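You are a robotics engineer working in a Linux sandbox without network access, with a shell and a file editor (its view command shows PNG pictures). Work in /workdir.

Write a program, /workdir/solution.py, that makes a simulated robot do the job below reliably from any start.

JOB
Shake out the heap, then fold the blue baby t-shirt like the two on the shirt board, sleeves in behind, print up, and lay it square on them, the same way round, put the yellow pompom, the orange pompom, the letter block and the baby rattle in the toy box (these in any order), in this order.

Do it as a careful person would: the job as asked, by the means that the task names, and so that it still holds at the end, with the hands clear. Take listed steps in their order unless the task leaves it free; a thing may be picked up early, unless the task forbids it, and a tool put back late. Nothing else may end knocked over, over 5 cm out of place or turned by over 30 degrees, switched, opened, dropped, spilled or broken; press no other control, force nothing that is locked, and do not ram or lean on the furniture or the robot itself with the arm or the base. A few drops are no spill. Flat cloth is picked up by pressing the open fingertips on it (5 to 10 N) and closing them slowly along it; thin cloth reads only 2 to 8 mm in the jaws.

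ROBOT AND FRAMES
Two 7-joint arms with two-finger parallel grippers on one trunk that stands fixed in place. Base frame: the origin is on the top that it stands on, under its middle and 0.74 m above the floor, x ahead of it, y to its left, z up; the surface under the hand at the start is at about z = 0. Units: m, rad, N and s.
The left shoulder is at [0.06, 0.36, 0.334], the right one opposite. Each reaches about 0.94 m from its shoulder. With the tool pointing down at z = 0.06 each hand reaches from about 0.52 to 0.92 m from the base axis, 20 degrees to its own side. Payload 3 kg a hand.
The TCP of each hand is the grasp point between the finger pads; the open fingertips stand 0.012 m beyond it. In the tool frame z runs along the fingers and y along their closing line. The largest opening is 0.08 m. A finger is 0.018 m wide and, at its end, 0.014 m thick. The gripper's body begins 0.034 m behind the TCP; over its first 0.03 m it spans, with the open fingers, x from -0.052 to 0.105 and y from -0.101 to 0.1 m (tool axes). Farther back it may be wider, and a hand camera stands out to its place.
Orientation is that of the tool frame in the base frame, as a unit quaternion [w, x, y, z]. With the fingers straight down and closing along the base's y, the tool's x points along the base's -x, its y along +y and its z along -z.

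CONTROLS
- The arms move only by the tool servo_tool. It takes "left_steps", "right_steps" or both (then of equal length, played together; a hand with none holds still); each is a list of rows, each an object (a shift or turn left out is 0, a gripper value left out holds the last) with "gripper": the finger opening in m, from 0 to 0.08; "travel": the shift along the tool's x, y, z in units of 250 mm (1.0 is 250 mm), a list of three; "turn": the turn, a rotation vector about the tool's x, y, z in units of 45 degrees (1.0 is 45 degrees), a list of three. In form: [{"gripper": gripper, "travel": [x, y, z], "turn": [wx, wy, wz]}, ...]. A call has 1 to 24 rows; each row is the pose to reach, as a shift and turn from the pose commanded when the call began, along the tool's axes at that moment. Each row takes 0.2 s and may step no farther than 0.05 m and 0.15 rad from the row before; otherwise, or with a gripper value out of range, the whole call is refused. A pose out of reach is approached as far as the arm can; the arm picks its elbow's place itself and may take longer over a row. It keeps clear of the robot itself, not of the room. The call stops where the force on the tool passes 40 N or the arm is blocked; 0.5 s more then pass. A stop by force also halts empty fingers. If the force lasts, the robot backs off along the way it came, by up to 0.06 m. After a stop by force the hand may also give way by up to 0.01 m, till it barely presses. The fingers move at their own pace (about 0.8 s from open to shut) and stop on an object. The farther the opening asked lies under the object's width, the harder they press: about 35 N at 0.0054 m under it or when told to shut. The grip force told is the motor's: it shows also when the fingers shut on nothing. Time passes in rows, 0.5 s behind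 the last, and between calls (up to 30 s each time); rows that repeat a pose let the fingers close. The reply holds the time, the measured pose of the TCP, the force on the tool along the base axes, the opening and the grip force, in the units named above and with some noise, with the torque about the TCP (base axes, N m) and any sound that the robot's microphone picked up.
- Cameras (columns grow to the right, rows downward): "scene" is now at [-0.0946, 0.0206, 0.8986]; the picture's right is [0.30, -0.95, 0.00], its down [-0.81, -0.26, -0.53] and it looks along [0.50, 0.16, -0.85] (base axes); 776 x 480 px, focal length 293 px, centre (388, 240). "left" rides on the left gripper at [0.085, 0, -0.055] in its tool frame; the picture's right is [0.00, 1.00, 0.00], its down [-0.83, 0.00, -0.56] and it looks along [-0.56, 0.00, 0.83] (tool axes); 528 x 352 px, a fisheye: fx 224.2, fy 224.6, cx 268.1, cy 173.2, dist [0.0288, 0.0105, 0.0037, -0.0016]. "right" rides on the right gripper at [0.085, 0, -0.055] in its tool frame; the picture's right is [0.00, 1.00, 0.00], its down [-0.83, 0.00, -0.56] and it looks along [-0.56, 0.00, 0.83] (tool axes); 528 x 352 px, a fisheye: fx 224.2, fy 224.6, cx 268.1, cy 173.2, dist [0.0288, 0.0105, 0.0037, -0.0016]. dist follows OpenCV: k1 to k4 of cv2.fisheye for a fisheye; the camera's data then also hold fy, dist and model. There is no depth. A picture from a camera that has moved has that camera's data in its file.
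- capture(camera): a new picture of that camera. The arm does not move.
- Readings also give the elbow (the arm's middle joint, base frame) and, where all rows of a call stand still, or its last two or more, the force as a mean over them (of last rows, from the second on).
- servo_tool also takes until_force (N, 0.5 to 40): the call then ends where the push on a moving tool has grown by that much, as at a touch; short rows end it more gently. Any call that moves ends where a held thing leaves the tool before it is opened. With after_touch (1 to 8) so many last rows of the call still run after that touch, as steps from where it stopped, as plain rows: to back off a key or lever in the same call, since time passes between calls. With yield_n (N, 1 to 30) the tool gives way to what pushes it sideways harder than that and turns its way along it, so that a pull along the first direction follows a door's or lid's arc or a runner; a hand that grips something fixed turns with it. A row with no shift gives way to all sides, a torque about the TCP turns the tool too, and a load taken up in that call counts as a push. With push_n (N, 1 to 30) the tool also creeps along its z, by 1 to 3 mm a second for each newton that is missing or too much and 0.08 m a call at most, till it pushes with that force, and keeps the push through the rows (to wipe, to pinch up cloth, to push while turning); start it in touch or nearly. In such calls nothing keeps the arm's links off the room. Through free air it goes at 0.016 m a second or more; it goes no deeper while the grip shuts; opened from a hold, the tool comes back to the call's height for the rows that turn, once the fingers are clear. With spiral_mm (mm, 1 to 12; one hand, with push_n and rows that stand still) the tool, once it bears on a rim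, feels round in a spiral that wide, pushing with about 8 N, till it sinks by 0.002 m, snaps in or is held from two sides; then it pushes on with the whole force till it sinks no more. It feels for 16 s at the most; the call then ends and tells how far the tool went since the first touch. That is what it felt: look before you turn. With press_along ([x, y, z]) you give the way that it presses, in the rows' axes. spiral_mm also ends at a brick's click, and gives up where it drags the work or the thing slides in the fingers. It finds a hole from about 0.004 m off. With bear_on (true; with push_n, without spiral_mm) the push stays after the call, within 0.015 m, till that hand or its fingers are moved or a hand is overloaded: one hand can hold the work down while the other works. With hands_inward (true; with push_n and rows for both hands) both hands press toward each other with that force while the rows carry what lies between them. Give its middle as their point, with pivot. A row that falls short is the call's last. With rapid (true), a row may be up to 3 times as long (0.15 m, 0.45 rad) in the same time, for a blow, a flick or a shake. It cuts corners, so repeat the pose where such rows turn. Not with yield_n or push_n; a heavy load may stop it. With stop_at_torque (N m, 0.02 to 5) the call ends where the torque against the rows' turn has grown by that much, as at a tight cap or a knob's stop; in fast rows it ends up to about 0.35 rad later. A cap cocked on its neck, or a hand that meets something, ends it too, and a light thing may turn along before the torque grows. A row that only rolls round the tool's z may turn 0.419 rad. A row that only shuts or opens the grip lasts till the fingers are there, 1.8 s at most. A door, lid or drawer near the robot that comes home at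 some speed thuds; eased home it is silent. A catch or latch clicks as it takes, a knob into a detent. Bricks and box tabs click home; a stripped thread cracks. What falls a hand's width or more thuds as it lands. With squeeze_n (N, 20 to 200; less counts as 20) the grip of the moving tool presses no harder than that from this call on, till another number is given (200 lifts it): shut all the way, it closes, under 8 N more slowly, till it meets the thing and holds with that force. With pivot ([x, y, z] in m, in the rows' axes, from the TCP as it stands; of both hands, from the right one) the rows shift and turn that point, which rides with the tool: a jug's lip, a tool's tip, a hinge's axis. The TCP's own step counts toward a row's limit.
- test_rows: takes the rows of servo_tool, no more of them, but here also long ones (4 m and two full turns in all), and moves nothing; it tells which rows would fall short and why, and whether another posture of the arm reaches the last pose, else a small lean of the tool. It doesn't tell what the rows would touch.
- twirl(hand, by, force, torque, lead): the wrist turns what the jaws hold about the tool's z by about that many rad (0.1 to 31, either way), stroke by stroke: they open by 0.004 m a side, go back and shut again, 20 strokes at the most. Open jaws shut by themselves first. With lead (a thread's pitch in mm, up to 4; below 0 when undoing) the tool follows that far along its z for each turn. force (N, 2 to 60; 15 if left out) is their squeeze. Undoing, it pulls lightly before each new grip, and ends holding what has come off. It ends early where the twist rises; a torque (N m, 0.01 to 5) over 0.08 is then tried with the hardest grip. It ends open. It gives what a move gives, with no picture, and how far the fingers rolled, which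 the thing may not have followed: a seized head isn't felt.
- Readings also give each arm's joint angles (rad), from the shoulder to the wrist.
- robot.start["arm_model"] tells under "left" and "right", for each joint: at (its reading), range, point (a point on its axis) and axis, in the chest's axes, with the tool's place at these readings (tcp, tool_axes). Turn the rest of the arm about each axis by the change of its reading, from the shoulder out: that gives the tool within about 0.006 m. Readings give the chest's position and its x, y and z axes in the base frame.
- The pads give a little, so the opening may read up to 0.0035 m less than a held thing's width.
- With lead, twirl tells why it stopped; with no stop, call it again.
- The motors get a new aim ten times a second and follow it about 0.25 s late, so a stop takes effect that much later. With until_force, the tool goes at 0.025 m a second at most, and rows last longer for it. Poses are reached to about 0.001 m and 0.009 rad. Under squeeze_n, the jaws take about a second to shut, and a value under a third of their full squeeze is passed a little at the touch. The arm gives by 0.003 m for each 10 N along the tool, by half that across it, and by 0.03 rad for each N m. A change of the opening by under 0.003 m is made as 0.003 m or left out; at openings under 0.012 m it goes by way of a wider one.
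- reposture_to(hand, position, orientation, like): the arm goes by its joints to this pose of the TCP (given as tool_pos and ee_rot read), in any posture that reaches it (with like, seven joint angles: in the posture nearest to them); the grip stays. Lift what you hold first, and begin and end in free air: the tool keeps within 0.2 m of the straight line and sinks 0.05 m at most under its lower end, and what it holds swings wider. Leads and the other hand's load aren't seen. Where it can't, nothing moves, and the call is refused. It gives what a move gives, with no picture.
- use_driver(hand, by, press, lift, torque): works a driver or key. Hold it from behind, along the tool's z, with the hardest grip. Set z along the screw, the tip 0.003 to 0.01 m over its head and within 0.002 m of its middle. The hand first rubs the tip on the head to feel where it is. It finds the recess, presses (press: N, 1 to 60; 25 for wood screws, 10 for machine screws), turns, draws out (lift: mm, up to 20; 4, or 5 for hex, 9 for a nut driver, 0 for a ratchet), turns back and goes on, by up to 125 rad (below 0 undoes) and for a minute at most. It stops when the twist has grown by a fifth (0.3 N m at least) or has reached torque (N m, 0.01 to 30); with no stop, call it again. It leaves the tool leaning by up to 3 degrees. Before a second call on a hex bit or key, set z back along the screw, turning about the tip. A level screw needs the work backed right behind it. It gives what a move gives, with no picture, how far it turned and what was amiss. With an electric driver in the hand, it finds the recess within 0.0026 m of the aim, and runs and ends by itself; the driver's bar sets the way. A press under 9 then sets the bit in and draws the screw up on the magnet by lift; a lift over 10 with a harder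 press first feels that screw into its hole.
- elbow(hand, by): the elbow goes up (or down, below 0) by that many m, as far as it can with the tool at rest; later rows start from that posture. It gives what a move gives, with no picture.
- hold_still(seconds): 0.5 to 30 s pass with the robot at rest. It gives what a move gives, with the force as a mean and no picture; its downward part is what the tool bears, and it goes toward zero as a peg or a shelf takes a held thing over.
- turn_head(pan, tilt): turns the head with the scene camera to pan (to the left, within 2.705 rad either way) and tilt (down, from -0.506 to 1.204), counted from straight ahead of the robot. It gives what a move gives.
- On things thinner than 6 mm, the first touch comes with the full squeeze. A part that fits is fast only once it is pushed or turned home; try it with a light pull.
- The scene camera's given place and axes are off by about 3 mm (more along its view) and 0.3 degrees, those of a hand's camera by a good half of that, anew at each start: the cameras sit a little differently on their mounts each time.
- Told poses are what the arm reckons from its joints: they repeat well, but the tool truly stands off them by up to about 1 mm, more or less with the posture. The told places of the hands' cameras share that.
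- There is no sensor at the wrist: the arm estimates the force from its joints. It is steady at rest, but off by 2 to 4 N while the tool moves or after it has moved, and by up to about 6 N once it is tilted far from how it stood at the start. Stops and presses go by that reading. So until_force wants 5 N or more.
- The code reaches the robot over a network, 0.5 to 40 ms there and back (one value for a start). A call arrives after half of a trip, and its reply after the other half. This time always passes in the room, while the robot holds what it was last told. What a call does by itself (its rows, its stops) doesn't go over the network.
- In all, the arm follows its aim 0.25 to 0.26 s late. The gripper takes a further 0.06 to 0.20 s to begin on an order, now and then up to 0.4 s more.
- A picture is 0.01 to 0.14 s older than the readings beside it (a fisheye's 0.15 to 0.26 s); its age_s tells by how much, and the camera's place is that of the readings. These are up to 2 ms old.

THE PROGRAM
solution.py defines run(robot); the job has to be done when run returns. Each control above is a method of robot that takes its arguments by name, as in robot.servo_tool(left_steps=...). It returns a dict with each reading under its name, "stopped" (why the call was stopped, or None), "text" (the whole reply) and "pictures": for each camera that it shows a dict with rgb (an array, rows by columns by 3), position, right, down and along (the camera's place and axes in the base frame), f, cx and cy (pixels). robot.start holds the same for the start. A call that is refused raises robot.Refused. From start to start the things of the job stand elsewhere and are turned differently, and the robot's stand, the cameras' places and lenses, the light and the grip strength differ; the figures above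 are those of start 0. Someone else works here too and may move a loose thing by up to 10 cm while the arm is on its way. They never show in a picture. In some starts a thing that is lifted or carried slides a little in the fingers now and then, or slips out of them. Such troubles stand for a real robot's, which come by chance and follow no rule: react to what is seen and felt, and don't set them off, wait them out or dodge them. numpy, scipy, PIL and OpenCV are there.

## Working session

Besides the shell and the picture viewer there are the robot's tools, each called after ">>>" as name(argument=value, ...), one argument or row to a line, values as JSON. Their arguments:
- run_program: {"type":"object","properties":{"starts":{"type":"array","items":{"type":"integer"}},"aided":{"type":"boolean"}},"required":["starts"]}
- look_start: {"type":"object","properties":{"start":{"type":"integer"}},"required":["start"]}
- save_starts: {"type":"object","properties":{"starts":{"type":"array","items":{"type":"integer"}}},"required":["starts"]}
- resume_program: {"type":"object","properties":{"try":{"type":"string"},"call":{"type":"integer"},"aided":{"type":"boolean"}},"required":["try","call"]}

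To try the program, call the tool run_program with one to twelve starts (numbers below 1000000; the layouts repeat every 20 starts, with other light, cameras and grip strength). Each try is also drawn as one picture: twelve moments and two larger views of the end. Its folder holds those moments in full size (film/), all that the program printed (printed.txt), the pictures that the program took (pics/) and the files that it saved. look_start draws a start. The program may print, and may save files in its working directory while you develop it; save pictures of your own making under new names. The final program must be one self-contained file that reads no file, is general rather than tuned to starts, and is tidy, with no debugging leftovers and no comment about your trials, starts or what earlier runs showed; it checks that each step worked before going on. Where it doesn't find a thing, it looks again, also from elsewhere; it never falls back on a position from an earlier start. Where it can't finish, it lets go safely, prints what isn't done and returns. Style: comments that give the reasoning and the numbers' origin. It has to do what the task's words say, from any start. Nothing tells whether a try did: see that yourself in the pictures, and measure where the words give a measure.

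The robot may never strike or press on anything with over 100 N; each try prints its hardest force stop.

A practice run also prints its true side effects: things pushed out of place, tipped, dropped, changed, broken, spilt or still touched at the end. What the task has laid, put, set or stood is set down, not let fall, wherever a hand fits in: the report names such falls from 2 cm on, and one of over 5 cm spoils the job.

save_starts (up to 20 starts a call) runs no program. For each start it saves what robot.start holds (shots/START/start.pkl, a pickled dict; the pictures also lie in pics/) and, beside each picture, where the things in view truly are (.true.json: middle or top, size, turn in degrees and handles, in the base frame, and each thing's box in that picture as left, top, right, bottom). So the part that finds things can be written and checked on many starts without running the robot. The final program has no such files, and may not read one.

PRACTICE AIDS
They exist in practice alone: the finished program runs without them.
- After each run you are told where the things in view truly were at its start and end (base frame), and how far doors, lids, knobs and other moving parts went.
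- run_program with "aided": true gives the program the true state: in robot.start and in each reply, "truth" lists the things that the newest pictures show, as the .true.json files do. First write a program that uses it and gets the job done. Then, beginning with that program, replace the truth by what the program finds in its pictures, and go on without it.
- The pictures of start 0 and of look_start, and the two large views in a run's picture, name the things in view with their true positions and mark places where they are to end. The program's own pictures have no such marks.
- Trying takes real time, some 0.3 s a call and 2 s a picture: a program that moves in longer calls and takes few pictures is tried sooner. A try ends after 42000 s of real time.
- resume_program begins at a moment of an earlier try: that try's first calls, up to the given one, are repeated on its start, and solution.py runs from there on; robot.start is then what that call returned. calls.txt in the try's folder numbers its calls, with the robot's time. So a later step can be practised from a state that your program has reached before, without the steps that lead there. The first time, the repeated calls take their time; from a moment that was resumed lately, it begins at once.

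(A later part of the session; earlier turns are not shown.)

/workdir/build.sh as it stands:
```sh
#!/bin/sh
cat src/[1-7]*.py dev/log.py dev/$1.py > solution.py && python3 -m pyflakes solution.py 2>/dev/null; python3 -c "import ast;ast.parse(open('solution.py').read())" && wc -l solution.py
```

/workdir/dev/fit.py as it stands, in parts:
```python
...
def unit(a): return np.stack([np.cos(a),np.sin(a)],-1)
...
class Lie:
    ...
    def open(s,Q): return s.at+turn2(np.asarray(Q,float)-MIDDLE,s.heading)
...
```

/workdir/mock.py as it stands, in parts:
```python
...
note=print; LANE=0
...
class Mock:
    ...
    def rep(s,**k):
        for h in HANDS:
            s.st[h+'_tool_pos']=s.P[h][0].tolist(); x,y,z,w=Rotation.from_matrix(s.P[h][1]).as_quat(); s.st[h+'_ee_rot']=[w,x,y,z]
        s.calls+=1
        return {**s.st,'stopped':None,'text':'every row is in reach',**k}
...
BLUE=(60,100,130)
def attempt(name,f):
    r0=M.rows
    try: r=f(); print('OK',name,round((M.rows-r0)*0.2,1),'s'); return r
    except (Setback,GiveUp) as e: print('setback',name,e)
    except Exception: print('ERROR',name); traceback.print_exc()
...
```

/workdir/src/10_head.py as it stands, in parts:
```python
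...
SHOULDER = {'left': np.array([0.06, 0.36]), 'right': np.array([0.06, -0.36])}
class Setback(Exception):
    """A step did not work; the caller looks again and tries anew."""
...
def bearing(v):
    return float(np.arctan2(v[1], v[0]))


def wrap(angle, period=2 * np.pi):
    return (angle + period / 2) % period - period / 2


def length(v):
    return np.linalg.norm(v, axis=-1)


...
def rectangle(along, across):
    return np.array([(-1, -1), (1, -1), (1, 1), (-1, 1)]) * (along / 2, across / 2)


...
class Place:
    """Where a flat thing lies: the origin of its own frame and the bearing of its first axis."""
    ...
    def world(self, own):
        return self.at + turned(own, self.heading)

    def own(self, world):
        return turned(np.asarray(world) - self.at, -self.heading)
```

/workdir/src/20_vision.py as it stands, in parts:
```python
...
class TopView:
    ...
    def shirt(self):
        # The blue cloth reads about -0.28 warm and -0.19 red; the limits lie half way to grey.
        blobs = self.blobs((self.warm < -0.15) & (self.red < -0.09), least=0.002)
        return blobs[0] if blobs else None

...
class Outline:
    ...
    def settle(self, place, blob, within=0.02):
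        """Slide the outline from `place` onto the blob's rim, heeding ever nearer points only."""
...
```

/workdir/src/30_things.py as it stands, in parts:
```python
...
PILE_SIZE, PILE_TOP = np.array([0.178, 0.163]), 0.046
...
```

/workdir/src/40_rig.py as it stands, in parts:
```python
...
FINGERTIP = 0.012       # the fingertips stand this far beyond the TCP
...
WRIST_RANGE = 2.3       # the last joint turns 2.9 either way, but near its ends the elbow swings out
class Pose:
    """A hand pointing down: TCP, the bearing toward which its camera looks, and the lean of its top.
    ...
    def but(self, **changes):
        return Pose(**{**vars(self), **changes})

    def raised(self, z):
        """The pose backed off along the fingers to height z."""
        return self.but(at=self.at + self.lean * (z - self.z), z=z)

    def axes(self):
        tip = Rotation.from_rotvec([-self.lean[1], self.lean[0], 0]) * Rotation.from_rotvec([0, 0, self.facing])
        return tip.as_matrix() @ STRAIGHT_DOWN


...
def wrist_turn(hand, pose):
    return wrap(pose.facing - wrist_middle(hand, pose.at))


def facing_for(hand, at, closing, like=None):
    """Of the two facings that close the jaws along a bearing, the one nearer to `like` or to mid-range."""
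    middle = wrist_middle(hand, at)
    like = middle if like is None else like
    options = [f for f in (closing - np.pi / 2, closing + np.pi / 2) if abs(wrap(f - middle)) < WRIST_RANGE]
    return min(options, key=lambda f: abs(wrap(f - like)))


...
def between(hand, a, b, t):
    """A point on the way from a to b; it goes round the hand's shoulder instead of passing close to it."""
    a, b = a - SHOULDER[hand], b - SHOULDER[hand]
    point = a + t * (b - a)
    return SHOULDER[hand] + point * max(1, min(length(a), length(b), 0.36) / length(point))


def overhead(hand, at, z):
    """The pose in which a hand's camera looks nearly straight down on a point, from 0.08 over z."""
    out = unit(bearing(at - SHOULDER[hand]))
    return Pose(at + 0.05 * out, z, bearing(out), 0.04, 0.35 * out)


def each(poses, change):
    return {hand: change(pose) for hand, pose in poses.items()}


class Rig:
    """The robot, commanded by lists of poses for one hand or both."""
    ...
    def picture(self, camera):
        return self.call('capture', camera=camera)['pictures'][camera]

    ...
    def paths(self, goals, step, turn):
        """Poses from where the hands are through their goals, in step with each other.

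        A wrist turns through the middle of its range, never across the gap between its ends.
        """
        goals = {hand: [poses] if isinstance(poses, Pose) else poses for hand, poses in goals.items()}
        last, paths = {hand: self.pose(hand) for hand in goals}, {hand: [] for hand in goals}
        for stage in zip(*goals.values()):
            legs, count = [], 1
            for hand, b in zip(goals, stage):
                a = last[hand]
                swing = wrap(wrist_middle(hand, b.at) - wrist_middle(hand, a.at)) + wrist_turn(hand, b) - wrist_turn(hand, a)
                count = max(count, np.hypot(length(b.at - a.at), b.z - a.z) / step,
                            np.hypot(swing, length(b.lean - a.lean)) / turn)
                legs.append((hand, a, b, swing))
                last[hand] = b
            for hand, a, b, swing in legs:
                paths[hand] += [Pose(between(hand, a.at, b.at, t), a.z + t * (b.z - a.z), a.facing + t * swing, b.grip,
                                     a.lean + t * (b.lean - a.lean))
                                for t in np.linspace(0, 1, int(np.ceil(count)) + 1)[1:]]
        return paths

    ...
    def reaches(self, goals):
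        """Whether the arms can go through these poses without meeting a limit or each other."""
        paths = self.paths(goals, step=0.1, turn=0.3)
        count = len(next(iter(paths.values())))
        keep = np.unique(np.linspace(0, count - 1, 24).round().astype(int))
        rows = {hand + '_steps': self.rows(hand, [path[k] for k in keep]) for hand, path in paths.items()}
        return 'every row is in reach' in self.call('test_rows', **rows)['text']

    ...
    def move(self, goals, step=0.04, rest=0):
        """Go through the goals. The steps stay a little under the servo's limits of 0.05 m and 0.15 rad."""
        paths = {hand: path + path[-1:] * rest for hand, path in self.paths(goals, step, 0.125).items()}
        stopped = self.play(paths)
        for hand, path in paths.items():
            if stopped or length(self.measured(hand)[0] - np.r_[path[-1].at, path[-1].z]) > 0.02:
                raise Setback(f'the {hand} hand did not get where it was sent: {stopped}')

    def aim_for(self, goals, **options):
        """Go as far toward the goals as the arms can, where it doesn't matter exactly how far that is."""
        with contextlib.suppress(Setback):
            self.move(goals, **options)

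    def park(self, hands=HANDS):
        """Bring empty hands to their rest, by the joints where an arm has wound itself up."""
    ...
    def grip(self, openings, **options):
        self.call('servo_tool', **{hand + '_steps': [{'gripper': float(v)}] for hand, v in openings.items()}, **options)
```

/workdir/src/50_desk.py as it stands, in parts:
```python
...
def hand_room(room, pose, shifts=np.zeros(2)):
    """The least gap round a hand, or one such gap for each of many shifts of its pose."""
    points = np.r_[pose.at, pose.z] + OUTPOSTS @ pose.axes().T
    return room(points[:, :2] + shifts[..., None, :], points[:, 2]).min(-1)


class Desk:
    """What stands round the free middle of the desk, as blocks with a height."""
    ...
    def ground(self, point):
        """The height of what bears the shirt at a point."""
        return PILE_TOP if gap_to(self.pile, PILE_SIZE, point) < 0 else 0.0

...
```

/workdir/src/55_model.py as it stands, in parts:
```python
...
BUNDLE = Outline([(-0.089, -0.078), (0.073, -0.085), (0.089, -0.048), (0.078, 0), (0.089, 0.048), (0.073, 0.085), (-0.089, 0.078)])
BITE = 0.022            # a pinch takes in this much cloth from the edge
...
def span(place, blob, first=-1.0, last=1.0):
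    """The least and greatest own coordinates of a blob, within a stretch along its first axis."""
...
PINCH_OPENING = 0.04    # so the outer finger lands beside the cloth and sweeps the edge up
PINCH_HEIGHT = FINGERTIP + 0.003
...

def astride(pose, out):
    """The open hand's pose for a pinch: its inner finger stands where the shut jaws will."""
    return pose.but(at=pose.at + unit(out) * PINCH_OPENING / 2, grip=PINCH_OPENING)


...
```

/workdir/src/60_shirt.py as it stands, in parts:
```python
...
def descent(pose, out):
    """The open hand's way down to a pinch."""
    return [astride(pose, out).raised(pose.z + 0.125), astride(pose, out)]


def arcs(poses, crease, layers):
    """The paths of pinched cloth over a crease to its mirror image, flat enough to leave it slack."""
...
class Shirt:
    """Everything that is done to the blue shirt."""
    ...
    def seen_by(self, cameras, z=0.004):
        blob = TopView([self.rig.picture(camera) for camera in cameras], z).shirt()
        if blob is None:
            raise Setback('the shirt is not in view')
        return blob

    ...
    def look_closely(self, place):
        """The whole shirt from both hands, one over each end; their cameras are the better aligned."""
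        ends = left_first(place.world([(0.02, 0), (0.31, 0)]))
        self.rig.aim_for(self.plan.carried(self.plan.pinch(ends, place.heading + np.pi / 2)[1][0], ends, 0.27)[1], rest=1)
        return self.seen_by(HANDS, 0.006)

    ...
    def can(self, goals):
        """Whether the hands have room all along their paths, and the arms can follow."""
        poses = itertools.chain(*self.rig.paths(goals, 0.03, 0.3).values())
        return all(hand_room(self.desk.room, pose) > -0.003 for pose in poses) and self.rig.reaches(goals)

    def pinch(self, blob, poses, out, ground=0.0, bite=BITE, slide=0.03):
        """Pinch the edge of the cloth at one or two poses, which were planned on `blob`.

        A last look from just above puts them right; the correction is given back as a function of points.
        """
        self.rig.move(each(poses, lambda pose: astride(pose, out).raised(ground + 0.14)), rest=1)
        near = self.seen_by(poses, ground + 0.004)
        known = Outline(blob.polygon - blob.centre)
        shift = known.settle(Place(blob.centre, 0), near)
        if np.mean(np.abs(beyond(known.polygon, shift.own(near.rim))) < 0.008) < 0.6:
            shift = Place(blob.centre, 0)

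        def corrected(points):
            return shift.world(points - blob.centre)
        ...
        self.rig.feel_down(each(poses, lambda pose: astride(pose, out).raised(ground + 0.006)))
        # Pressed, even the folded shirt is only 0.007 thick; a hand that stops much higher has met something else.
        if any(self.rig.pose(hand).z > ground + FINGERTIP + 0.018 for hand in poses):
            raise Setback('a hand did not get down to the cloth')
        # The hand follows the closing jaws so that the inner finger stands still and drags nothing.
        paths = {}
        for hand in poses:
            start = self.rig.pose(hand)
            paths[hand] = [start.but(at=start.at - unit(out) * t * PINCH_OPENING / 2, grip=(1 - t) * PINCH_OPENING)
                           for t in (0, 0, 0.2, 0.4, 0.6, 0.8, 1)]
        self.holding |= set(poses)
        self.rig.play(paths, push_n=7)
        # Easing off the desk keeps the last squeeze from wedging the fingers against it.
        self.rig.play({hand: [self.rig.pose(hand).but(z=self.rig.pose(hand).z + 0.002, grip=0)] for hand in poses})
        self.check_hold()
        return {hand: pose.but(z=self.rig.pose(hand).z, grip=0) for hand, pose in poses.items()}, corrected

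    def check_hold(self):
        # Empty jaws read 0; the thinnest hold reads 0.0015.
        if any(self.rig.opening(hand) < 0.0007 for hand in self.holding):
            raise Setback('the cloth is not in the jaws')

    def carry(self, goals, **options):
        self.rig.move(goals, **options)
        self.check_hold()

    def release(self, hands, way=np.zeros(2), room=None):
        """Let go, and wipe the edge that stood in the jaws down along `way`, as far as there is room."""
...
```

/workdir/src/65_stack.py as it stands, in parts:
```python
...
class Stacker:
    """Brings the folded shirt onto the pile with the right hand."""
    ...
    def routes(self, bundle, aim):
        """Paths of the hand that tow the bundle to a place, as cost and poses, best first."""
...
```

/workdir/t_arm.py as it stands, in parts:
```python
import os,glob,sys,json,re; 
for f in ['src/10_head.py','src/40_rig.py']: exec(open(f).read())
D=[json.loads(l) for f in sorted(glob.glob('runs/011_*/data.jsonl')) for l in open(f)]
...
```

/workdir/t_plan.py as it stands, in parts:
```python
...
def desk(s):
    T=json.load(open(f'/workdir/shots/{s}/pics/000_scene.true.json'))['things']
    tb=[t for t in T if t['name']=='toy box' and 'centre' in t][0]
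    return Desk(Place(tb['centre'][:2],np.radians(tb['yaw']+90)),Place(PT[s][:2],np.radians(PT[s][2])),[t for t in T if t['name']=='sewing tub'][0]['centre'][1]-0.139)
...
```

View /workdir/pics/a.png

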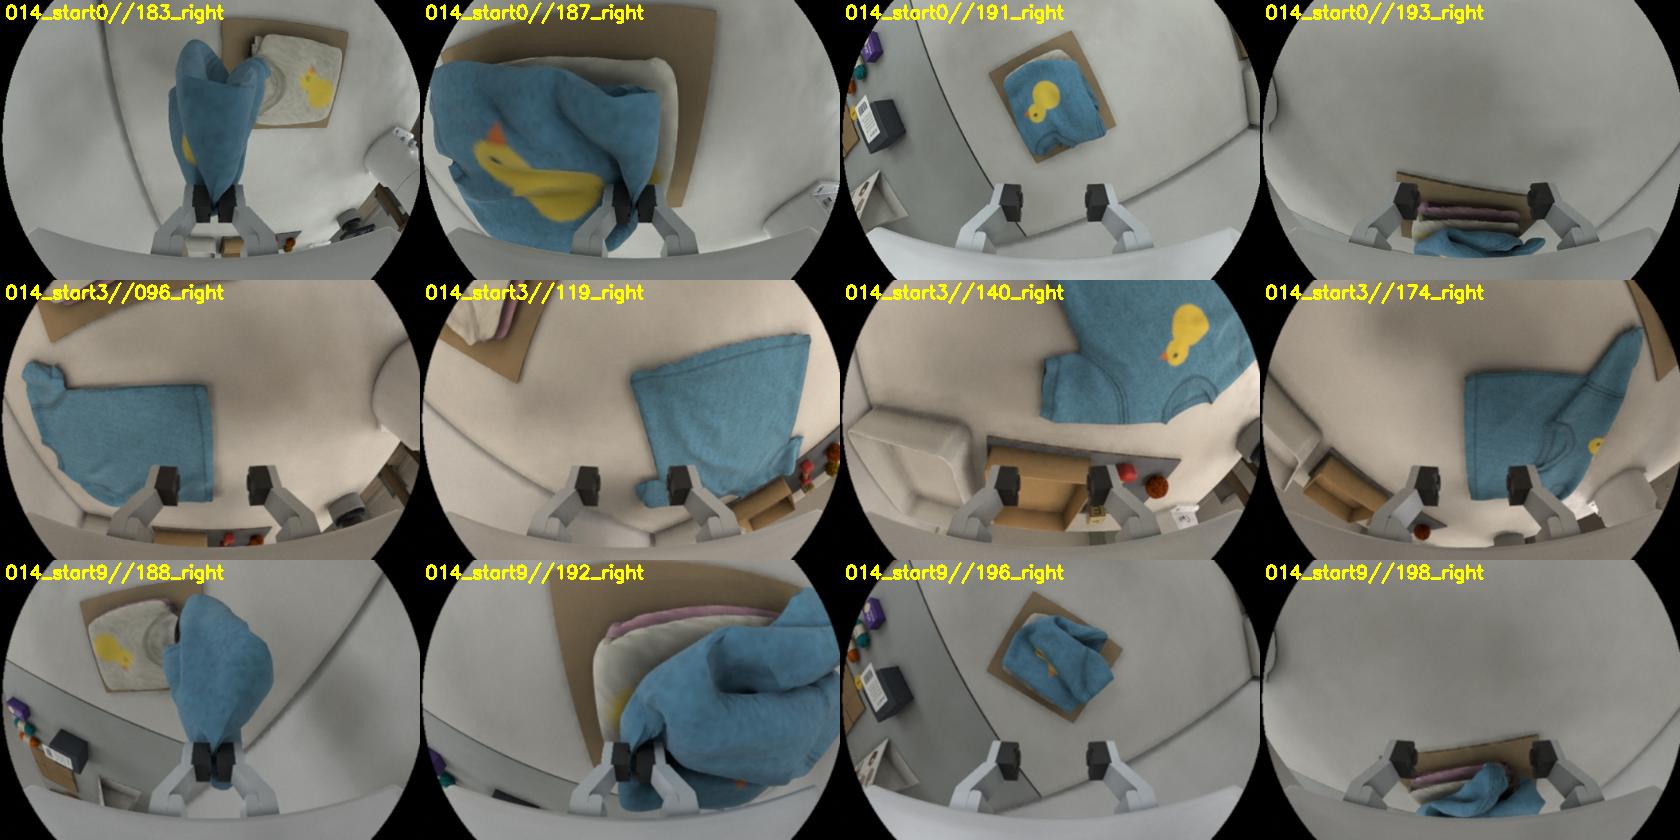

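```bash
cd /workdir; python3 - <<'E'
s=open('src/55_model.py').read()
s=s.replace('''def astride(pose, out):
    """The open hand's pose for a pinch: its inner finger stands where the shut jaws will."""
    return pose.but(at=pose.at + unit(out) * PINCH_OPENING / 2, grip=PINCH_OPENING)
''','''def astride(pose, out, opening=PINCH_OPENING):
    """The open hand's pose for a pinch: its inner finger stands where the shut jaws will."""
    return pose.but(at=pose.at + unit(out) * opening / 2, grip=opening)
''')
open('src/55_model.py','w').write(s)
s=open('src/60_shirt.py').read()
a=s.index('    def pinch(self'); b=s.index('    def check_hold')
t=s[a:b]
t=t.replace("        self.rig.move(each(poses, lambda pose: astride(pose, out).raised(ground + 0.14)), rest=1)","        opening = max(PINCH_OPENING, bite + 0.018)\n        self.rig.move(each(poses, lambda pose: astride(pose, out).raised(ground + 0.14)), rest=1)")
t=t.replace("astride(pose, out)","astride(pose, out, opening)").replace("t * PINCH_OPENING / 2, grip=(1 - t) * PINCH_OPENING","t * opening / 2, grip=(1 - t) * opening")
s=s[:a]+t+s[b:]
open('src/60_shirt.py','w').write(s)
s=open('src/40_rig.py').read()
s=s.replace('''                count = max(count, np.hypot(length(b.at - a.at), b.z - a.z) / step,
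''','''                pace = 8 * length(np.diff([between(hand, a.at, b.at, t / 8) for t in range(9)], axis=0)).max()
                count = max(count, np.hypot(pace, b.z - a.z) / step,
''')
open('src/40_rig.py','w').write(s)
E
cat > dev/x_common.py <<'E'
import traceback
def setup(robot):
    g=Rig(robot); d=Desk(Place((0.478,0.206),0.0),Place((0.345,-0.424),-0.461),0.085); S=Shirt(g,d); return g,d,S,Stacker(S)
def one_hand_cross(S,place,blob,collar_over,T=0.168,rise=0.07,hand='right'):
    global HIGH_RISE
    HIGH_RISE=rise
    hem,collar=span(place,blob)[:,0]; low,high=span(place,blob,0.1,0.3)[:,1]; note('strip',hem,collar,low,high)
    if collar_over: out,at,cr=place.heading,collar-0.04,collar-T-0.005
    else: out,at,cr=place.heading+np.pi,hem+BITE,collar-T-0.018
    at=place.world((at,(low+high)/2)); crease=place.world([(cr,0),(cr,1)])
    for f,lean in itertools.product((facing_for(hand,at,out),facing_for(hand,at,out)+np.pi),(0,-0.2,0.2,-0.4)):
        poses={hand:Pose(at,PINCH_HEIGHT,f,lean=lean*unit(f))}
        if abs(wrist_turn(hand,poses[hand]))<WRIST_RANGE and S.can({hand:descent(poses[hand],out)+arcs(poses,crease,4)[hand]}): break
    else: raise Setback('no cross')
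    poses,corrected=S.pinch(blob,poses,out,bite=0.028 if collar_over else BITE,slide=0)
    A=arcs(poses,corrected(crease),3)[hand]
    S.carry({hand:A[:4]},step=0.03); S.rig.picture(hand); S.carry({hand:A[4:]},step=0.03); S.rig.picture(hand)
    S.release([hand],-unit(out))
    return place.world(((hem+0.075) if collar_over else collar-0.085,0))
def look(K,middle,heading):
    K.rig.aim_for({'right':overhead('right',middle,K.desk.ground(middle)+0.27)},rest=1)
    blob=K.shirt.seen_by(['right'],K.desk.ground(middle)+0.012)
    place=BUNDLE.settle(Place(blob.centre,heading),blob); low,high=span(place,blob)
    place=Place(place.world((low+high)/2),place.heading)
    note('bundle',place.at,np.degrees(place.heading).round(1),'sides',high-low,'fill',round(blob.area/np.prod(high-low),2))
    return place,high-low,blob
def hang_over(K,place,sides,blob,flip,bite=0.035,tilt=0.1,drag=0.01):
    S,g,aim=K.shirt,K.rig,K.desk.pile
    out,way=place.heading,unit(aim.heading); grip=(sides[0]/2-0.012-bite,0); drop=grip[0]+sides[0]/2
    fold,end=aim.world((-sides[0]/2+0.01-drag,0)),aim.world(grip); outward=unit(bearing(fold-SHOULDER['right']))
    touch,low=PILE_TOP+FINGERTIP+drop+0.005,PILE_TOP+FINGERTIP+0.015
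    def paths(pose,lean):
        f=pose.facing+aim.heading-out+np.pi*flip
        over=Pose(fold+0.03*lean*outward,touch+0.03,f,0,lean*outward)
        lifting=[pose.but(z=pose.z+0.03,at=pose.at-0.01*unit(out)),pose.but(at=pose.at-0.7*drop*unit(out),z=over.z,lean=(0,0)),over]
        laying=[over.but(z=touch),over.but(at=over.at+0.55*(end-over.at),z=low+0.6*(touch-low),lean=0.6*lean*outward),Pose(end,low,f,0,0.2*lean*outward)]
        return lifting,laying
    at=place.world(grip)
    for lean,side in itertools.product((0,0.15,0.3,0.4,0.5,0.6,0.7),(0,1)):
        pose=Pose(at,PINCH_HEIGHT+0.004,facing_for('right',at,out)+np.pi*side,lean=tilt*unit(out))
        li,la=paths(pose,lean)
        if all(abs(wrist_turn('right',p))<WRIST_RANGE for p in (pose,*la)) and g.reaches({'right':descent(pose,out)+li+la}): break
    else: raise Setback('no way')
    note('lean',lean,'room',hand_room(K.desk.room,astride(pose,out,bite+0.018)))
    pose=S.pinch(blob,{'right':pose},out,bite=bite,slide=0)[0]['right']
    li,la=paths(pose,lean)
    g.picture('right')
    S.carry({'right':li[:2]},step=0.03,rest=2); g.picture('right'); g.picture('left')
    S.carry({'right':li[2:]},step=0.03,rest=3); g.picture('right')
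    S.carry({'right':la},step=0.02); g.picture('right')
    S.release(['right'],way,lambda p,z:np.ones(p.shape[:-1]))
    place,sides,blob=look(K,aim.at,aim.heading)
    note('on pile',aim.own(place.at),np.degrees(wrap(place.heading-aim.heading)).round(1))
def strip(S):
    place=Place((0.375,-0.316),np.radians(71)); blob=S.look_closely(place); return place,blob
def watch(g): g.aim_for({'left':Pose((0.42,0.16),0.16,-np.pi/2,0.08,(0,0.55))})
E
cat > dev/x1.py <<'E'
def run(robot):
    g,d,S,K=setup(robot)
    try:
        place,blob=strip(S); g.park(['left'])
        mid=one_hand_cross(S,place,blob,True)
        b=look(K,mid,place.heading+np.pi)
        hang_over(K,*b,False)
    except Exception as e: note('FAILED',traceback.format_exc()[-600:])
E
cat dev/x_common.py dev/x1.py > dev/x.py; ./build.sh x; python3 - <<'E'
exec(open('/workdir/mock.py').read().split("if __name__")[0])
exec(open('/workdir/dev/x_common.py').read())
M=Mock(0); g,d,S,K=setup(M); P=Place((0.375,-0.316),np.radians(71))
M.poly=[(P.world(rectangle(0.335,0.144)+(0.165,0)),BLUE)]
place,blob=strip(S)
for c in (True,False):
    M.poly=[(P.world(rectangle(0.335,0.144)+(0.165,0)),BLUE)]
    mid=attempt('x',lambda:one_hand_cross(S,place,blob,c)); B=Place(mid,P.heading+np.pi*c); M.poly=[(B.world(BUNDLE.polygon),BLUE)]
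    b=look(K,mid,B.heading); attempt('h',lambda:hang_over(K,*b,not c))
E
grep -n '^ *13[0-9]' runs/016_start16/calls.txt | cut -c1-100; sed -n '/#13[3-6] /p' runs/016_start16/log.txt | cut -c1-120
```

```text
1659 solution.py
130:130 187.7 s servo_tool
131:131 188.6 s servo_tool
132:132 191.0 s servo_tool
133:133 192.7 s servo_tool
134:134 192.7 s capture
135:135 192.7 s capture
136:136 192.8 s test_rows
137:137 196.1 s servo_tool
138:138 196.1 s capture
139:139 196.1 s capture
   #133 [2250s t=192.7] 6 l:[0.475,-0.025,0.271] Fz-0 w39.5 e0.64 r:[0.38,-0.298,0.271] Fz-1 w39.8 e0.59  
   #134 pic left
   #135 pic rightTraceback (most recent call last):
  File "<stdin>", line 1, in <module>
  File "<string>", line 7
    src=open('/workdir/t_plan.py').read(); exec(src[src.index('PT='):src.index('
                                                                               ^
SyntaxError: unterminated string literal (detected at line 7)
```

```bash
cd /workdir; cat > /tmp/m.py <<'E'
exec(open('/workdir/mock.py').read().split("\nif __name__")[0])
exec(open('/workdir/dev/x_common.py').read())
M=Mock(0); g,d,S,K=setup(M); P=Place((0.375,-0.316),np.radians(71))
M.poly=[(P.world(rectangle(0.335,0.144)+(0.165,0)),BLUE)]
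place,blob=strip(S)
for c in (True,False):
    M.poly=[(P.world(rectangle(0.335,0.144)+(0.165,0)),BLUE)]
    mid=attempt('x',lambda:one_hand_cross(S,place,blob,c)); B=Place(mid,P.heading+np.pi*c); M.poly=[(B.world(BUNDLE.polygon),BLUE)]
    b=look(K,mid,B.heading); attempt('h',lambda:hang_over(K,*b,not c))
E
python3 /tmp/m.py
```

```text
strip -0.0025414057406157966 0.33264219023343117 -0.07186429039068239 0.07183857920378249
OK x 14.5 s
bundle [ 0.399 -0.246] 251.0 sides [0.171 0.162] fill 0.98
lean 0 room -0.01199999999999999
bundle [ 0.392 -0.27 ] -26.4 sides [0.151 0.159] fill 0.89
on pile [-0.026  0.159] -0.0
OK h 21.9 s
strip -0.0025414057406157966 0.33264219023343117 -0.07186429039068239 0.07183857920378249
OK x 13.3 s
bundle [ 0.455 -0.083] 70.9 sides [0.171 0.162] fill 0.98
lean 0 room 0.03200000000000003
bundle [ 0.437 -0.129] -23.2 sides [0.146 0.155] fill 0.94
on pile [-0.049  0.305] 3.3
OK h 22.1 s
```

```bash
cd /workdir; cat > dev/x1.py <<'E'
def run(robot):
    g,d,S,K=setup(robot)
    try:
        place,blob=strip(S); g.park(['left'])
        mid=one_hand_cross(S,place,blob,False)
        b=look(K,mid,place.heading)
        hang_over(K,*b,True)
    except Exception as e: note('FAILED',traceback.format_exc()[-600:])
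E
cat dev/x_common.py dev/x1.py > dev/x.py; ./build.sh x
```

```text
1659 solution.py
```

>>> resume_program(
  try="016_start16",
  call=133,
  aided=true,
)

```text
start 16: the program ran to its end; ended at 239 s after 41 calls; force stops 0; side effects: none; picture: runs/017_start16/film.png
truly, at the start (base frame, m): blue baby t-shirt middle [0.446, -0.035, 0.03], its own corners (two of the hem, then the upper outer ends) [[0.431, -0.007, 0.001], [0.494, 0.018, 0.002], [0.523, -0.001, 0.001], [0.384, -0.088, 0.002]], the middle of its top edge [0.482, -0.023, 0.034], 22% lying open; pompom middle [0.254, 0.255, 0.028], turned -90.0 degrees; toy box top [0.479, 0.205, 0.01], turned -90.0 degrees; pompom middle [0.254, 0.16, 0.028], turned -90.0 degrees; letter block middle [0.334, 0.256, 0.024], turned -36.0 degrees; baby rattle middle [0.344, 0.163, 0.021], turned -96.0 degrees; toy box middle [0.479, 0.205, 0.031], turned -90.0 degrees; toy board middle [0.389, 0.205, 0.003], turned -90.0 degrees; light switch rocker middle [0.785, 0.45, 0.453], turned to 7.0 degrees (shut -7.0, open 7.0); sewing tub middle [0.679, 0.23, 0.035], turned -90.0 degrees
truly, at the end (base frame, m): blue baby t-shirt middle [0.324, -0.357, 0.048], its own corners (two of the hem, then the upper outer ends) [[0.313, -0.22, 0.011], [0.395, -0.262, 0.009], [0.335, -0.404, 0.05], [0.3, -0.284, 0.037]], the middle of its top edge [0.411, -0.448, 0.062], 35% lying open; pompom middle [0.254, 0.255, 0.028], turned -90.0 degrees; toy box top [0.479, 0.205, 0.01], turned -90.0 degrees; pompom middle [0.254, 0.16, 0.028], turned -90.0 degrees; letter block middle [0.334, 0.256, 0.024], turned -36.0 degrees; baby rattle middle [0.344, 0.163, 0.021], turned -96.0 degrees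; folded baby t-shirt middle [0.349, -0.407, 0.036], turned -118.0 degrees; folded baby t-shirt middle [0.353, -0.411, 0.016], turned -119.0 degrees; shirt board middle [0.354, -0.406, 0.003], turned -119.0 degrees; toy board middle [0.389, 0.205, 0.003], turned -90.0 degrees; toy box middle [0.479, 0.205, 0.031], turned -90.0 degrees; sewing tub middle [0.679, 0.23, 0.035], turned -90.0 degrees; light switch rocker middle [0.785, 0.45, 0.453], turned to 7.0 degrees (shut -7.0, open 7.0)
truly, parts that move: light switch rocker turns from -7 (shut) to 7 (open) degrees: 7 at the start, 7 to 7 on the way, 7 at the end
```

```bash
cd /workdir; cat > mont.py <<'E'
# mont.py run [last N pictures] [columns] [width]
import cv2,glob,sys,numpy as np
r=sys.argv[1]; fs=sorted(glob.glob(f'runs/{r}/pics/*.png')); a=sys.argv[2]
fs=[f for f in fs if int(f.split('/')[-1][:3]) in map(int,a.split(','))] if ',' in a else fs[-int(a):]
C=int(sys.argv[3]) if len(sys.argv)>3 else 4; W=int(sys.argv[4]) if len(sys.argv)>4 else 400
ims=[]
for f in fs:
    im=cv2.resize(cv2.imread(f),(W,W*2//3),interpolation=cv2.INTER_AREA); cv2.putText(im,f.split('/')[-1][:-4],(5,18),0,0.6,(0,255,255),2); ims.append(im)
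ims+=[ims[0]*0]*(-len(ims)%C)
cv2.imwrite('pics/a.png',np.vstack([np.hstack(ims[i:i+C]) for i in range(0,len(ims),C)]))
E
grep -v 'truth\|pic ' runs/017_start16/log.txt | cut -c1-130; python3 mont.py 017_start16 12
```

```text
   #1 [1767s t=193.4] 2 l:[0.477,-0.023,0.27] Fz0 w39.5 e0.64 r:[0.382,-0.298,0.27] Fz1 w39.8 e0.59  
   #5 [1777s t=196.3] 11 l:[0.379,0.361,0.3] Fz-1 w39.5 e0.63  
strip -0.004341330702654626 0.3314235275669068 -0.07081303661253642 0.06717509256354018
   #7 [1785s t=199.7] 14 r:[0.376,-0.32,0.14] Fz2 w39.8 e0.58  
   #9 [1790s t=200.8] 3 r:[0.379,-0.317,0.045] Fz2 w39.8 e0.57  
   #10 [1801s t=202.7] 4 until_force r:[0.38,-0.316,0.022] Fz-0 w39.8 e0.55 stopped in row 4 (right hand): the force on the tool c
   #11 [1828s t=204.6] 7 push_n r:[0.386,-0.298,0.018] Fz8 w2.3 e0.54  
   #12 [1842s t=205.4] 1 r:[0.387,-0.298,0.018] Fz1 w2.3 e0.54  
   #13 [1879s t=208.0] 10 r:[0.446,-0.123,0.088] Fz0 w2.3 e0.55  
   #15 [1900s t=209.3] 4 r:[0.467,-0.064,0.032] Fz2 w2.3 e0.50  
   #17 [1916s t=210.2] 1 r:[0.467,-0.064,0.033] Fz0 w16.4 e0.50  
   #18 [1944s t=212.1] 7 r:[0.477,-0.036,0.123] Fz-2 w40.3 e0.54  
   #19 [1950s t=214.6] 10 r:[0.497,-0.054,0.27] Fz-1 w40.3 e0.59  
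bundle [ 0.456 -0.084] 76.4 sides [0.191 0.146] fill 0.9
   #21 test: right hand would fall short: row 14, 15, 16, 17, 18 (row 14: joint 2, 4 at its end (1 is at the shoulder); short by 0
   #22 test: right hand would fall short: row 15, 16, 17, 18 (row 15: the arm would meet the robot's body; short by 0.005 m and 0.
lean 0.3 room 0.020000000000000018
   #24 [1959s t=217.0] 9 r:[0.476,0.001,0.14] Fz1 w53.3 e0.52  
   #26 [1965s t=218.4] 3 r:[0.478,-0.003,0.045] Fz2 w53.3 e0.48  
   #27 [1993s t=220.4] 4 until_force r:[0.477,-0.006,0.017] Fz2 w53.3 e0.46 stopped in row 4 (right hand): the force on the tool c
   #28 [2034s t=222.8] 7 push_n r:[0.471,-0.032,0.015] Fz6 w3.9 e0.47  
   #29 [2047s t=223.5] 1 r:[0.471,-0.032,0.015] Fz3 w3.9 e0.47  
   #31 [2089s t=226.4] 12 r:[0.447,-0.13,0.237] Fz-0 w2.6 e0.59  
   #34 [2133s t=230.0] 15 r:[0.267,-0.381,0.237] Fz-1 w2.6 e0.59  
   #36 [2186s t=233.2] 13 r:[0.39,-0.446,0.073] Fz1 w2.6 e0.64  
   #38 [2202s t=234.2] 1 r:[0.39,-0.446,0.073] Fz1 w16.6 e0.64  
   #39 [2229s t=236.1] 7 r:[0.416,-0.459,0.164] Fz-0 w39.8 e0.66  
   #40 [2236s t=239.0] 12 r:[0.394,-0.434,0.316] Fz-0 w39.8 e0.64  
bundle [ 0.34  -0.365] -26.0 sides [0.195 0.203] fill 0.69
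on pile [-0.031  0.05 ] 0.4
```

View /workdir/pics/a.png

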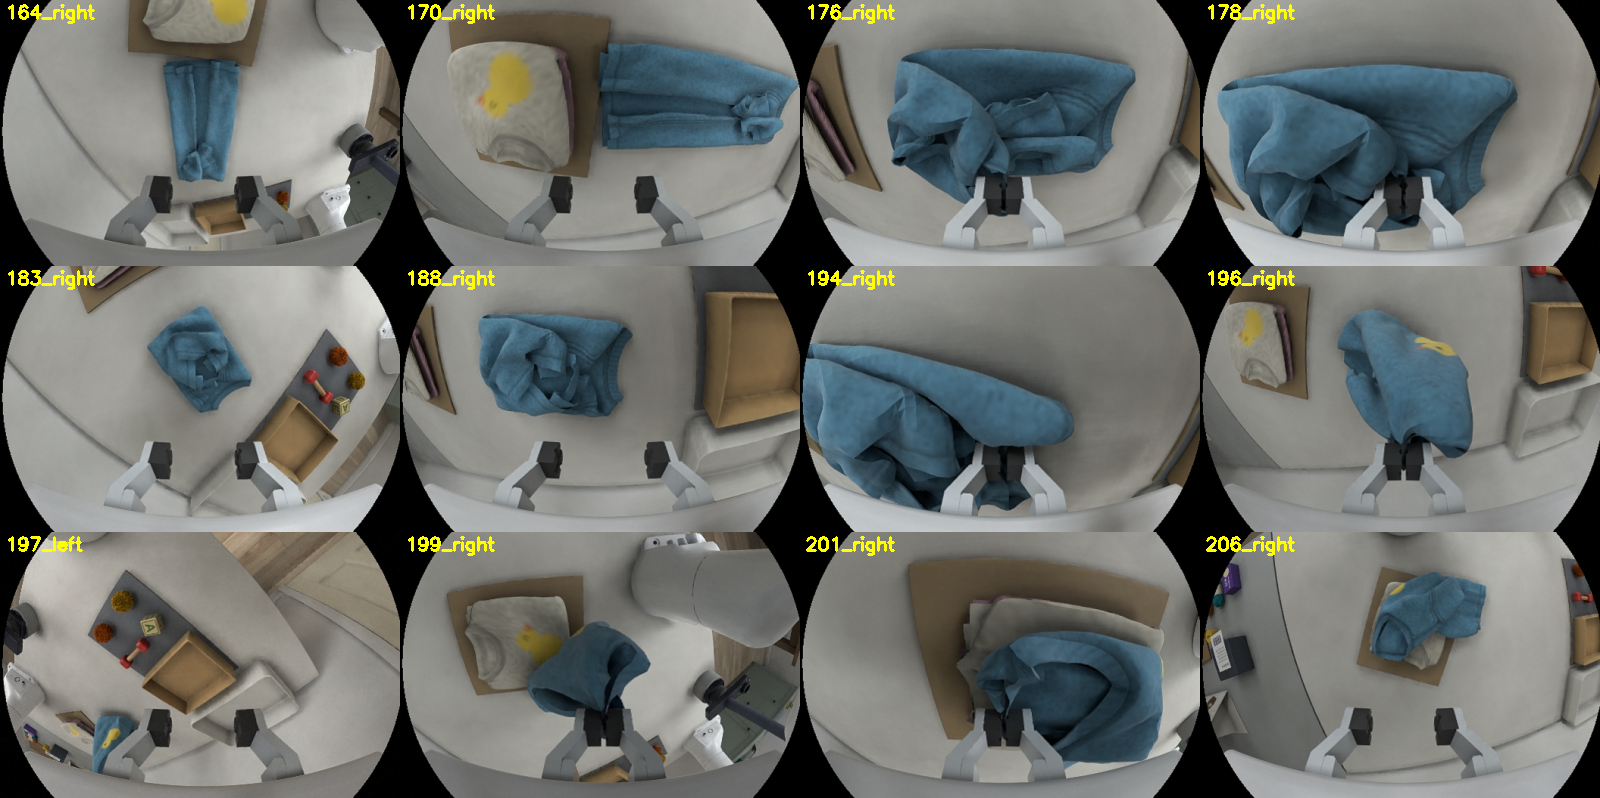

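```bash
cd /workdir; cat >> dev/x_common.py <<'E'
def finish_tow(robot,profile,straight=0.0):
    g,d,S,K=setup(robot); S.holding={'right'}
    class B: place=Place((0.394,-0.272),np.radians(248.1)); sides=np.array([0.173,0.144])
    poses=[r for r in K.routes(B,d.pile) if r[2:]==(0.12,0.06)][0][1]
    k=int(np.argmin([length(p.at-g.pose('right').at) for p in poses])); poses=poses[k+1:]
    pts=np.array([p.at for p in poses]); to_go=np.r_[np.cumsum(length(np.diff(pts[::-1],axis=0)))[::-1],0]
    for p,t in zip(poses,to_go):
        p.z=float(np.interp(t,*zip(*profile))); own=d.pile.own(p.at)
        if t<0.2: p.at=d.pile.world(own*(1,1-straight))
    note([(d.pile.own(p.at).round(3).tolist(),round(p.z,3)) for p in poses])
    cuts=[0]+[int(np.argmax(to_go<t)) for t in (0.17,0.1,0.05)]+[len(poses)]
    for a,b in zip(cuts,cuts[1:]):
        if b>a: S.carry({'right':poses[a:b]},step=0.025); g.picture('right')
    S.release(['right'],-unit(d.pile.heading),lambda p,z:np.ones(p.shape[:-1]))
    place,sides,blob=look(K,d.pile.at,d.pile.heading)
    note('on pile',d.pile.own(place.at),np.degrees(wrap(place.heading-d.pile.heading)).round(1))
E
cat > dev/x1.py <<'E'
def run(robot):
    try: finish_tow(robot,[(0,0.085),(0.025,0.125),(0.055,0.15),(0.11,0.15),(0.17,0.11),(0.24,0.095),(0.32,0.04)],0.5)
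    except Exception as e: note('FAILED',traceback.format_exc()[-600:])
E
cat dev/x_common.py dev/x1.py > dev/x.py; ./build.sh x; cat > /tmp/m.py <<'E'
exec(open('/workdir/mock.py').read().split("\nif __name__")[0])
exec(open('/workdir/dev/x_common.py').read()); exec(open('/workdir/dev/x1.py').read())
M=Mock(0); p=Pose((0.654,-0.408),0.04,-0.1); M.P['right']=(np.r_[p.at,p.z],p.axes()); M.st['right_gripper_width']=0.004; M.start={**M.start,**M.rep()}
M.poly=[(Place((0.345,-0.424),-0.46).world(BUNDLE.polygon),BLUE)]
run(M)
E
python3 /tmp/m.py
```

```text
1670 solution.py
[([0.268, 0.111], 0.04), ([0.263, 0.08], 0.04), ([0.253, 0.052], 0.04), ([0.238, 0.025], 0.04), ([0.218, 0.002], 0.051), ([0.194, -0.017], 0.072), ([0.167, -0.031], 0.093), ([0.137, -0.04], 0.101), ([0.107, -0.021], 0.107), ([0.077, -0.02], 0.122), ([0.047, -0.016], 0.143), ([0.02, -0.009], 0.15), ([-0.005, -0.0], 0.15), ([-0.02, -0.0], 0.142), ([-0.035, -0.0], 0.129), ([-0.05, -0.0], 0.109), ([-0.065, -0.0], 0.085)]
bundle [ 0.342 -0.422] -40.0 sides [0.166 0.161] fill 0.79
on pile [-0.003  0.001] -13.6
```

>>> resume_program(
  try="016_start16",
  call=166,
  aided=true,
)

```text
start 16: the program ran to its end; ended at 256 s after 12 calls; force stops 0; side effects: none; picture: runs/018_start16/film.png
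truly, at the start (base frame, m): blue baby t-shirt middle [0.446, -0.035, 0.03], its own corners (two of the hem, then the upper outer ends) [[0.431, -0.007, 0.001], [0.494, 0.018, 0.002], [0.523, -0.001, 0.001], [0.384, -0.088, 0.002]], the middle of its top edge [0.482, -0.023, 0.034], 22% lying open; pompom middle [0.254, 0.255, 0.028], turned -90.0 degrees; toy box top [0.479, 0.205, 0.01], turned -90.0 degrees; pompom middle [0.254, 0.16, 0.028], turned -90.0 degrees; letter block middle [0.334, 0.256, 0.024], turned -36.0 degrees; baby rattle middle [0.344, 0.163, 0.021], turned -96.0 degrees; toy box middle [0.479, 0.205, 0.031], turned -90.0 degrees; toy board middle [0.389, 0.205, 0.003], turned -90.0 degrees; light switch rocker middle [0.785, 0.45, 0.453], turned to 7.0 degrees (shut -7.0, open 7.0); sewing tub middle [0.679, 0.23, 0.035], turned -90.0 degrees
truly, at the end (base frame, m): blue baby t-shirt middle [0.332, -0.432, 0.062], its own corners (two of the hem, then the upper outer ends) [[0.384, -0.449, 0.054], [0.368, -0.489, 0.083], [0.332, -0.424, 0.051], [0.399, -0.381, 0.05]], the middle of its top edge [0.4, -0.486, 0.062], 26% lying open; pompom middle [0.254, 0.255, 0.028], turned -90.0 degrees; toy box top [0.479, 0.205, 0.01], turned -90.0 degrees; pompom middle [0.254, 0.16, 0.028], turned -90.0 degrees; letter block middle [0.334, 0.256, 0.024], turned -36.0 degrees; baby rattle middle [0.344, 0.163, 0.021], turned -96.0 degrees; folded baby t-shirt middle [0.294, -0.399, 0.036], turned -125.0 degrees; folded baby t-shirt middle [0.347, -0.435, 0.041], turned -118.0 degrees; shirt board middle [0.348, -0.43, 0.003], turned -117.0 degrees; toy board middle [0.389, 0.205, 0.003], turned -90.0 degrees; toy box middle [0.479, 0.205,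 0.031], turned -90.0 degrees; sewing tub middle [0.679, 0.23, 0.035], turned -90.0 degrees; light switch rocker middle [0.785, 0.45, 0.453], turned to 7.0 degrees (shut -7.0, open 7.0)
truly, parts that move: light switch rocker turns from -7 (shut) to 7 (open) degrees: 7 at the start, 7 to 7 on the way, 7 at the end
```

```bash
cd /workdir; grep -v 'truth\|pic ' runs/018_start16/log.txt | tail -n +2| cut -c1-130; python3 mont.py 018_start16 5 3 520
```

```text
   #1 [555s t=245.3] 19 r:[0.43,-0.489,0.106] Fz-0 w3.6 e0.65  
   #3 [587s t=246.8] 4 r:[0.381,-0.458,0.142] Fz-1 w3.6 e0.65  
   #5 [617s t=248.1] 4 r:[0.341,-0.422,0.149] Fz-1 w3.6 e0.65  
   #7 [654s t=249.8] 6 r:[0.288,-0.395,0.085] Fz1 w3.6 e0.66  
   #9 [673s t=250.7] 1 r:[0.288,-0.395,0.085] Fz2 w17.7 e0.66  
   #10 [703s t=252.7] 7 r:[0.26,-0.382,0.175] Fz-2 w39.5 e0.64  
   #11 [716s t=256.4] 16 r:[0.395,-0.435,0.316] Fz-0 w39.5 e0.64  
bundle [ 0.337 -0.435] -30.1 sides [0.178 0.147] fill 0.9
on pile [-0.002 -0.014] -3.7
```

View /workdir/pics/a.png

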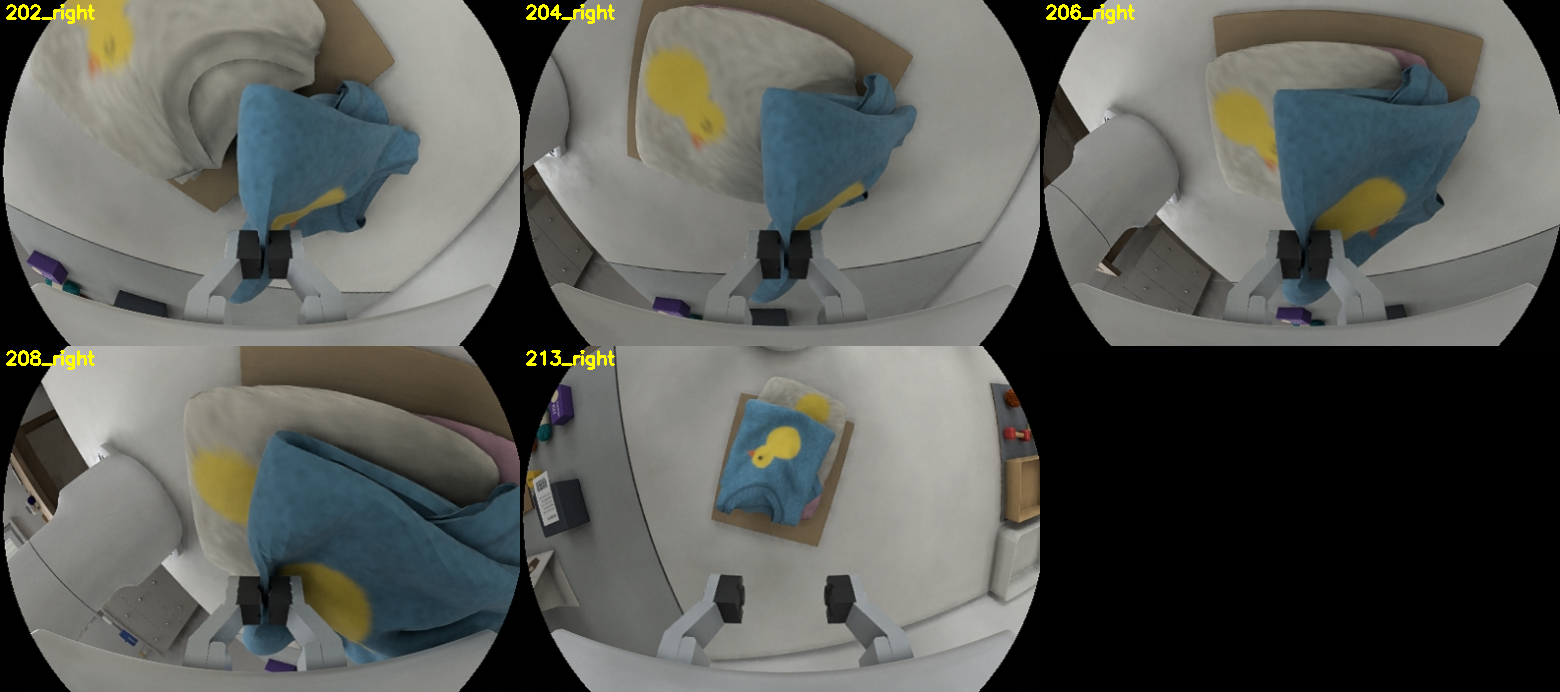

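```bash
cd /workdir; cat > dev/x1.py <<'E'
def run(robot):
    try: finish_tow(robot,[(0,0.085),(0.015,0.108),(0.03,0.13),(0.06,0.162),(0.085,0.182),(0.115,0.197),(0.155,0.197),(0.2,0.14),(0.26,0.095),(0.32,0.04)],1)
    except Exception as e: note('FAILED',traceback.format_exc()[-600:])
E
cat dev/x_common.py dev/x1.py > dev/x.py; ./build.sh x
```

```text
1670 solution.py
```

>>> resume_program(
  try="016_start16",
  call=166,
  aided=true,
)

```text
start 16: the program ran to its end; ended at 256 s after 12 calls; force stops 0; side effects: none; picture: runs/019_start16/film.png
truly, at the start (base frame, m): blue baby t-shirt middle [0.446, -0.035, 0.03], its own corners (two of the hem, then the upper outer ends) [[0.431, -0.007, 0.001], [0.494, 0.018, 0.002], [0.523, -0.001, 0.001], [0.384, -0.088, 0.002]], the middle of its top edge [0.482, -0.023, 0.034], 22% lying open; pompom middle [0.254, 0.255, 0.028], turned -90.0 degrees; toy box top [0.479, 0.205, 0.01], turned -90.0 degrees; pompom middle [0.254, 0.16, 0.028], turned -90.0 degrees; letter block middle [0.334, 0.256, 0.024], turned -36.0 degrees; baby rattle middle [0.344, 0.163, 0.021], turned -96.0 degrees; toy box middle [0.479, 0.205, 0.031], turned -90.0 degrees; toy board middle [0.389, 0.205, 0.003], turned -90.0 degrees; light switch rocker middle [0.785, 0.45, 0.453], turned to 7.0 degrees (shut -7.0, open 7.0); sewing tub middle [0.679, 0.23, 0.035], turned -90.0 degrees
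truly, at the end (base frame, m): blue baby t-shirt middle [0.337, -0.429, 0.06], its own corners (two of the hem, then the upper outer ends) [[0.388, -0.44, 0.055], [0.381, -0.493, 0.052], [0.336, -0.422, 0.051], [0.406, -0.387, 0.047]], the middle of its top edge [0.417, -0.475, 0.049], 28% lying open; pompom middle [0.254, 0.255, 0.028], turned -90.0 degrees; toy box top [0.479, 0.205, 0.01], turned -90.0 degrees; pompom middle [0.254, 0.16, 0.028], turned -90.0 degrees; letter block middle [0.334, 0.256, 0.024], turned -36.0 degrees; baby rattle middle [0.344, 0.163, 0.021], turned -96.0 degrees; folded baby t-shirt middle [0.343, -0.431, 0.036], turned -117.0 degrees; folded baby t-shirt middle [0.347, -0.436, 0.016], turned -118.0 degrees; shirt board middle [0.348, -0.43, 0.003], turned -117.0 degrees; toy board middle [0.389, 0.205, 0.003], turned -90.0 degrees; toy box middle [0.479, 0.205, 0.031], turned -90.0 degrees; sewing tub middle [0.679, 0.23, 0.035], turned -90.0 degrees; light switch rocker middle [0.785, 0.45, 0.453], turned to 7.0 degrees (shut -7.0, open 7.0)
truly, parts that move: light switch rocker turns from -7 (shut) to 7 (open) degrees: 7 at the start, 7 to 7 on the way, 7 at the end
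```

```bash
cd /workdir; grep -v 'truth\|pic ' runs/019_start16/log.txt | tail -n +2| cut -c1-130; python3 mont.py 019_start16 5 3 520
```

```text
   #1 [142s t=245.3] 20 r:[0.439,-0.47,0.162] Fz-2 w3.6 e0.66  
   #3 [163s t=246.7] 4 r:[0.388,-0.445,0.196] Fz-0 w3.6 e0.65  
   #5 [180s t=248.0] 4 r:[0.34,-0.422,0.162] Fz0 w3.6 e0.65  
   #7 [205s t=249.7] 6 r:[0.288,-0.395,0.086] Fz2 w3.6 e0.66  
   #9 [218s t=250.6] 1 r:[0.288,-0.395,0.085] Fz2 w17.7 e0.66  
   #10 [235s t=252.6] 7 r:[0.261,-0.382,0.175] Fz-2 w39.5 e0.64  
   #11 [241s t=256.3] 16 r:[0.394,-0.434,0.316] Fz-1 w39.5 e0.64  
bundle [ 0.339 -0.431] -30.2 sides [0.178 0.146] fill 0.94
on pile [-0.002 -0.008] -3.8
```

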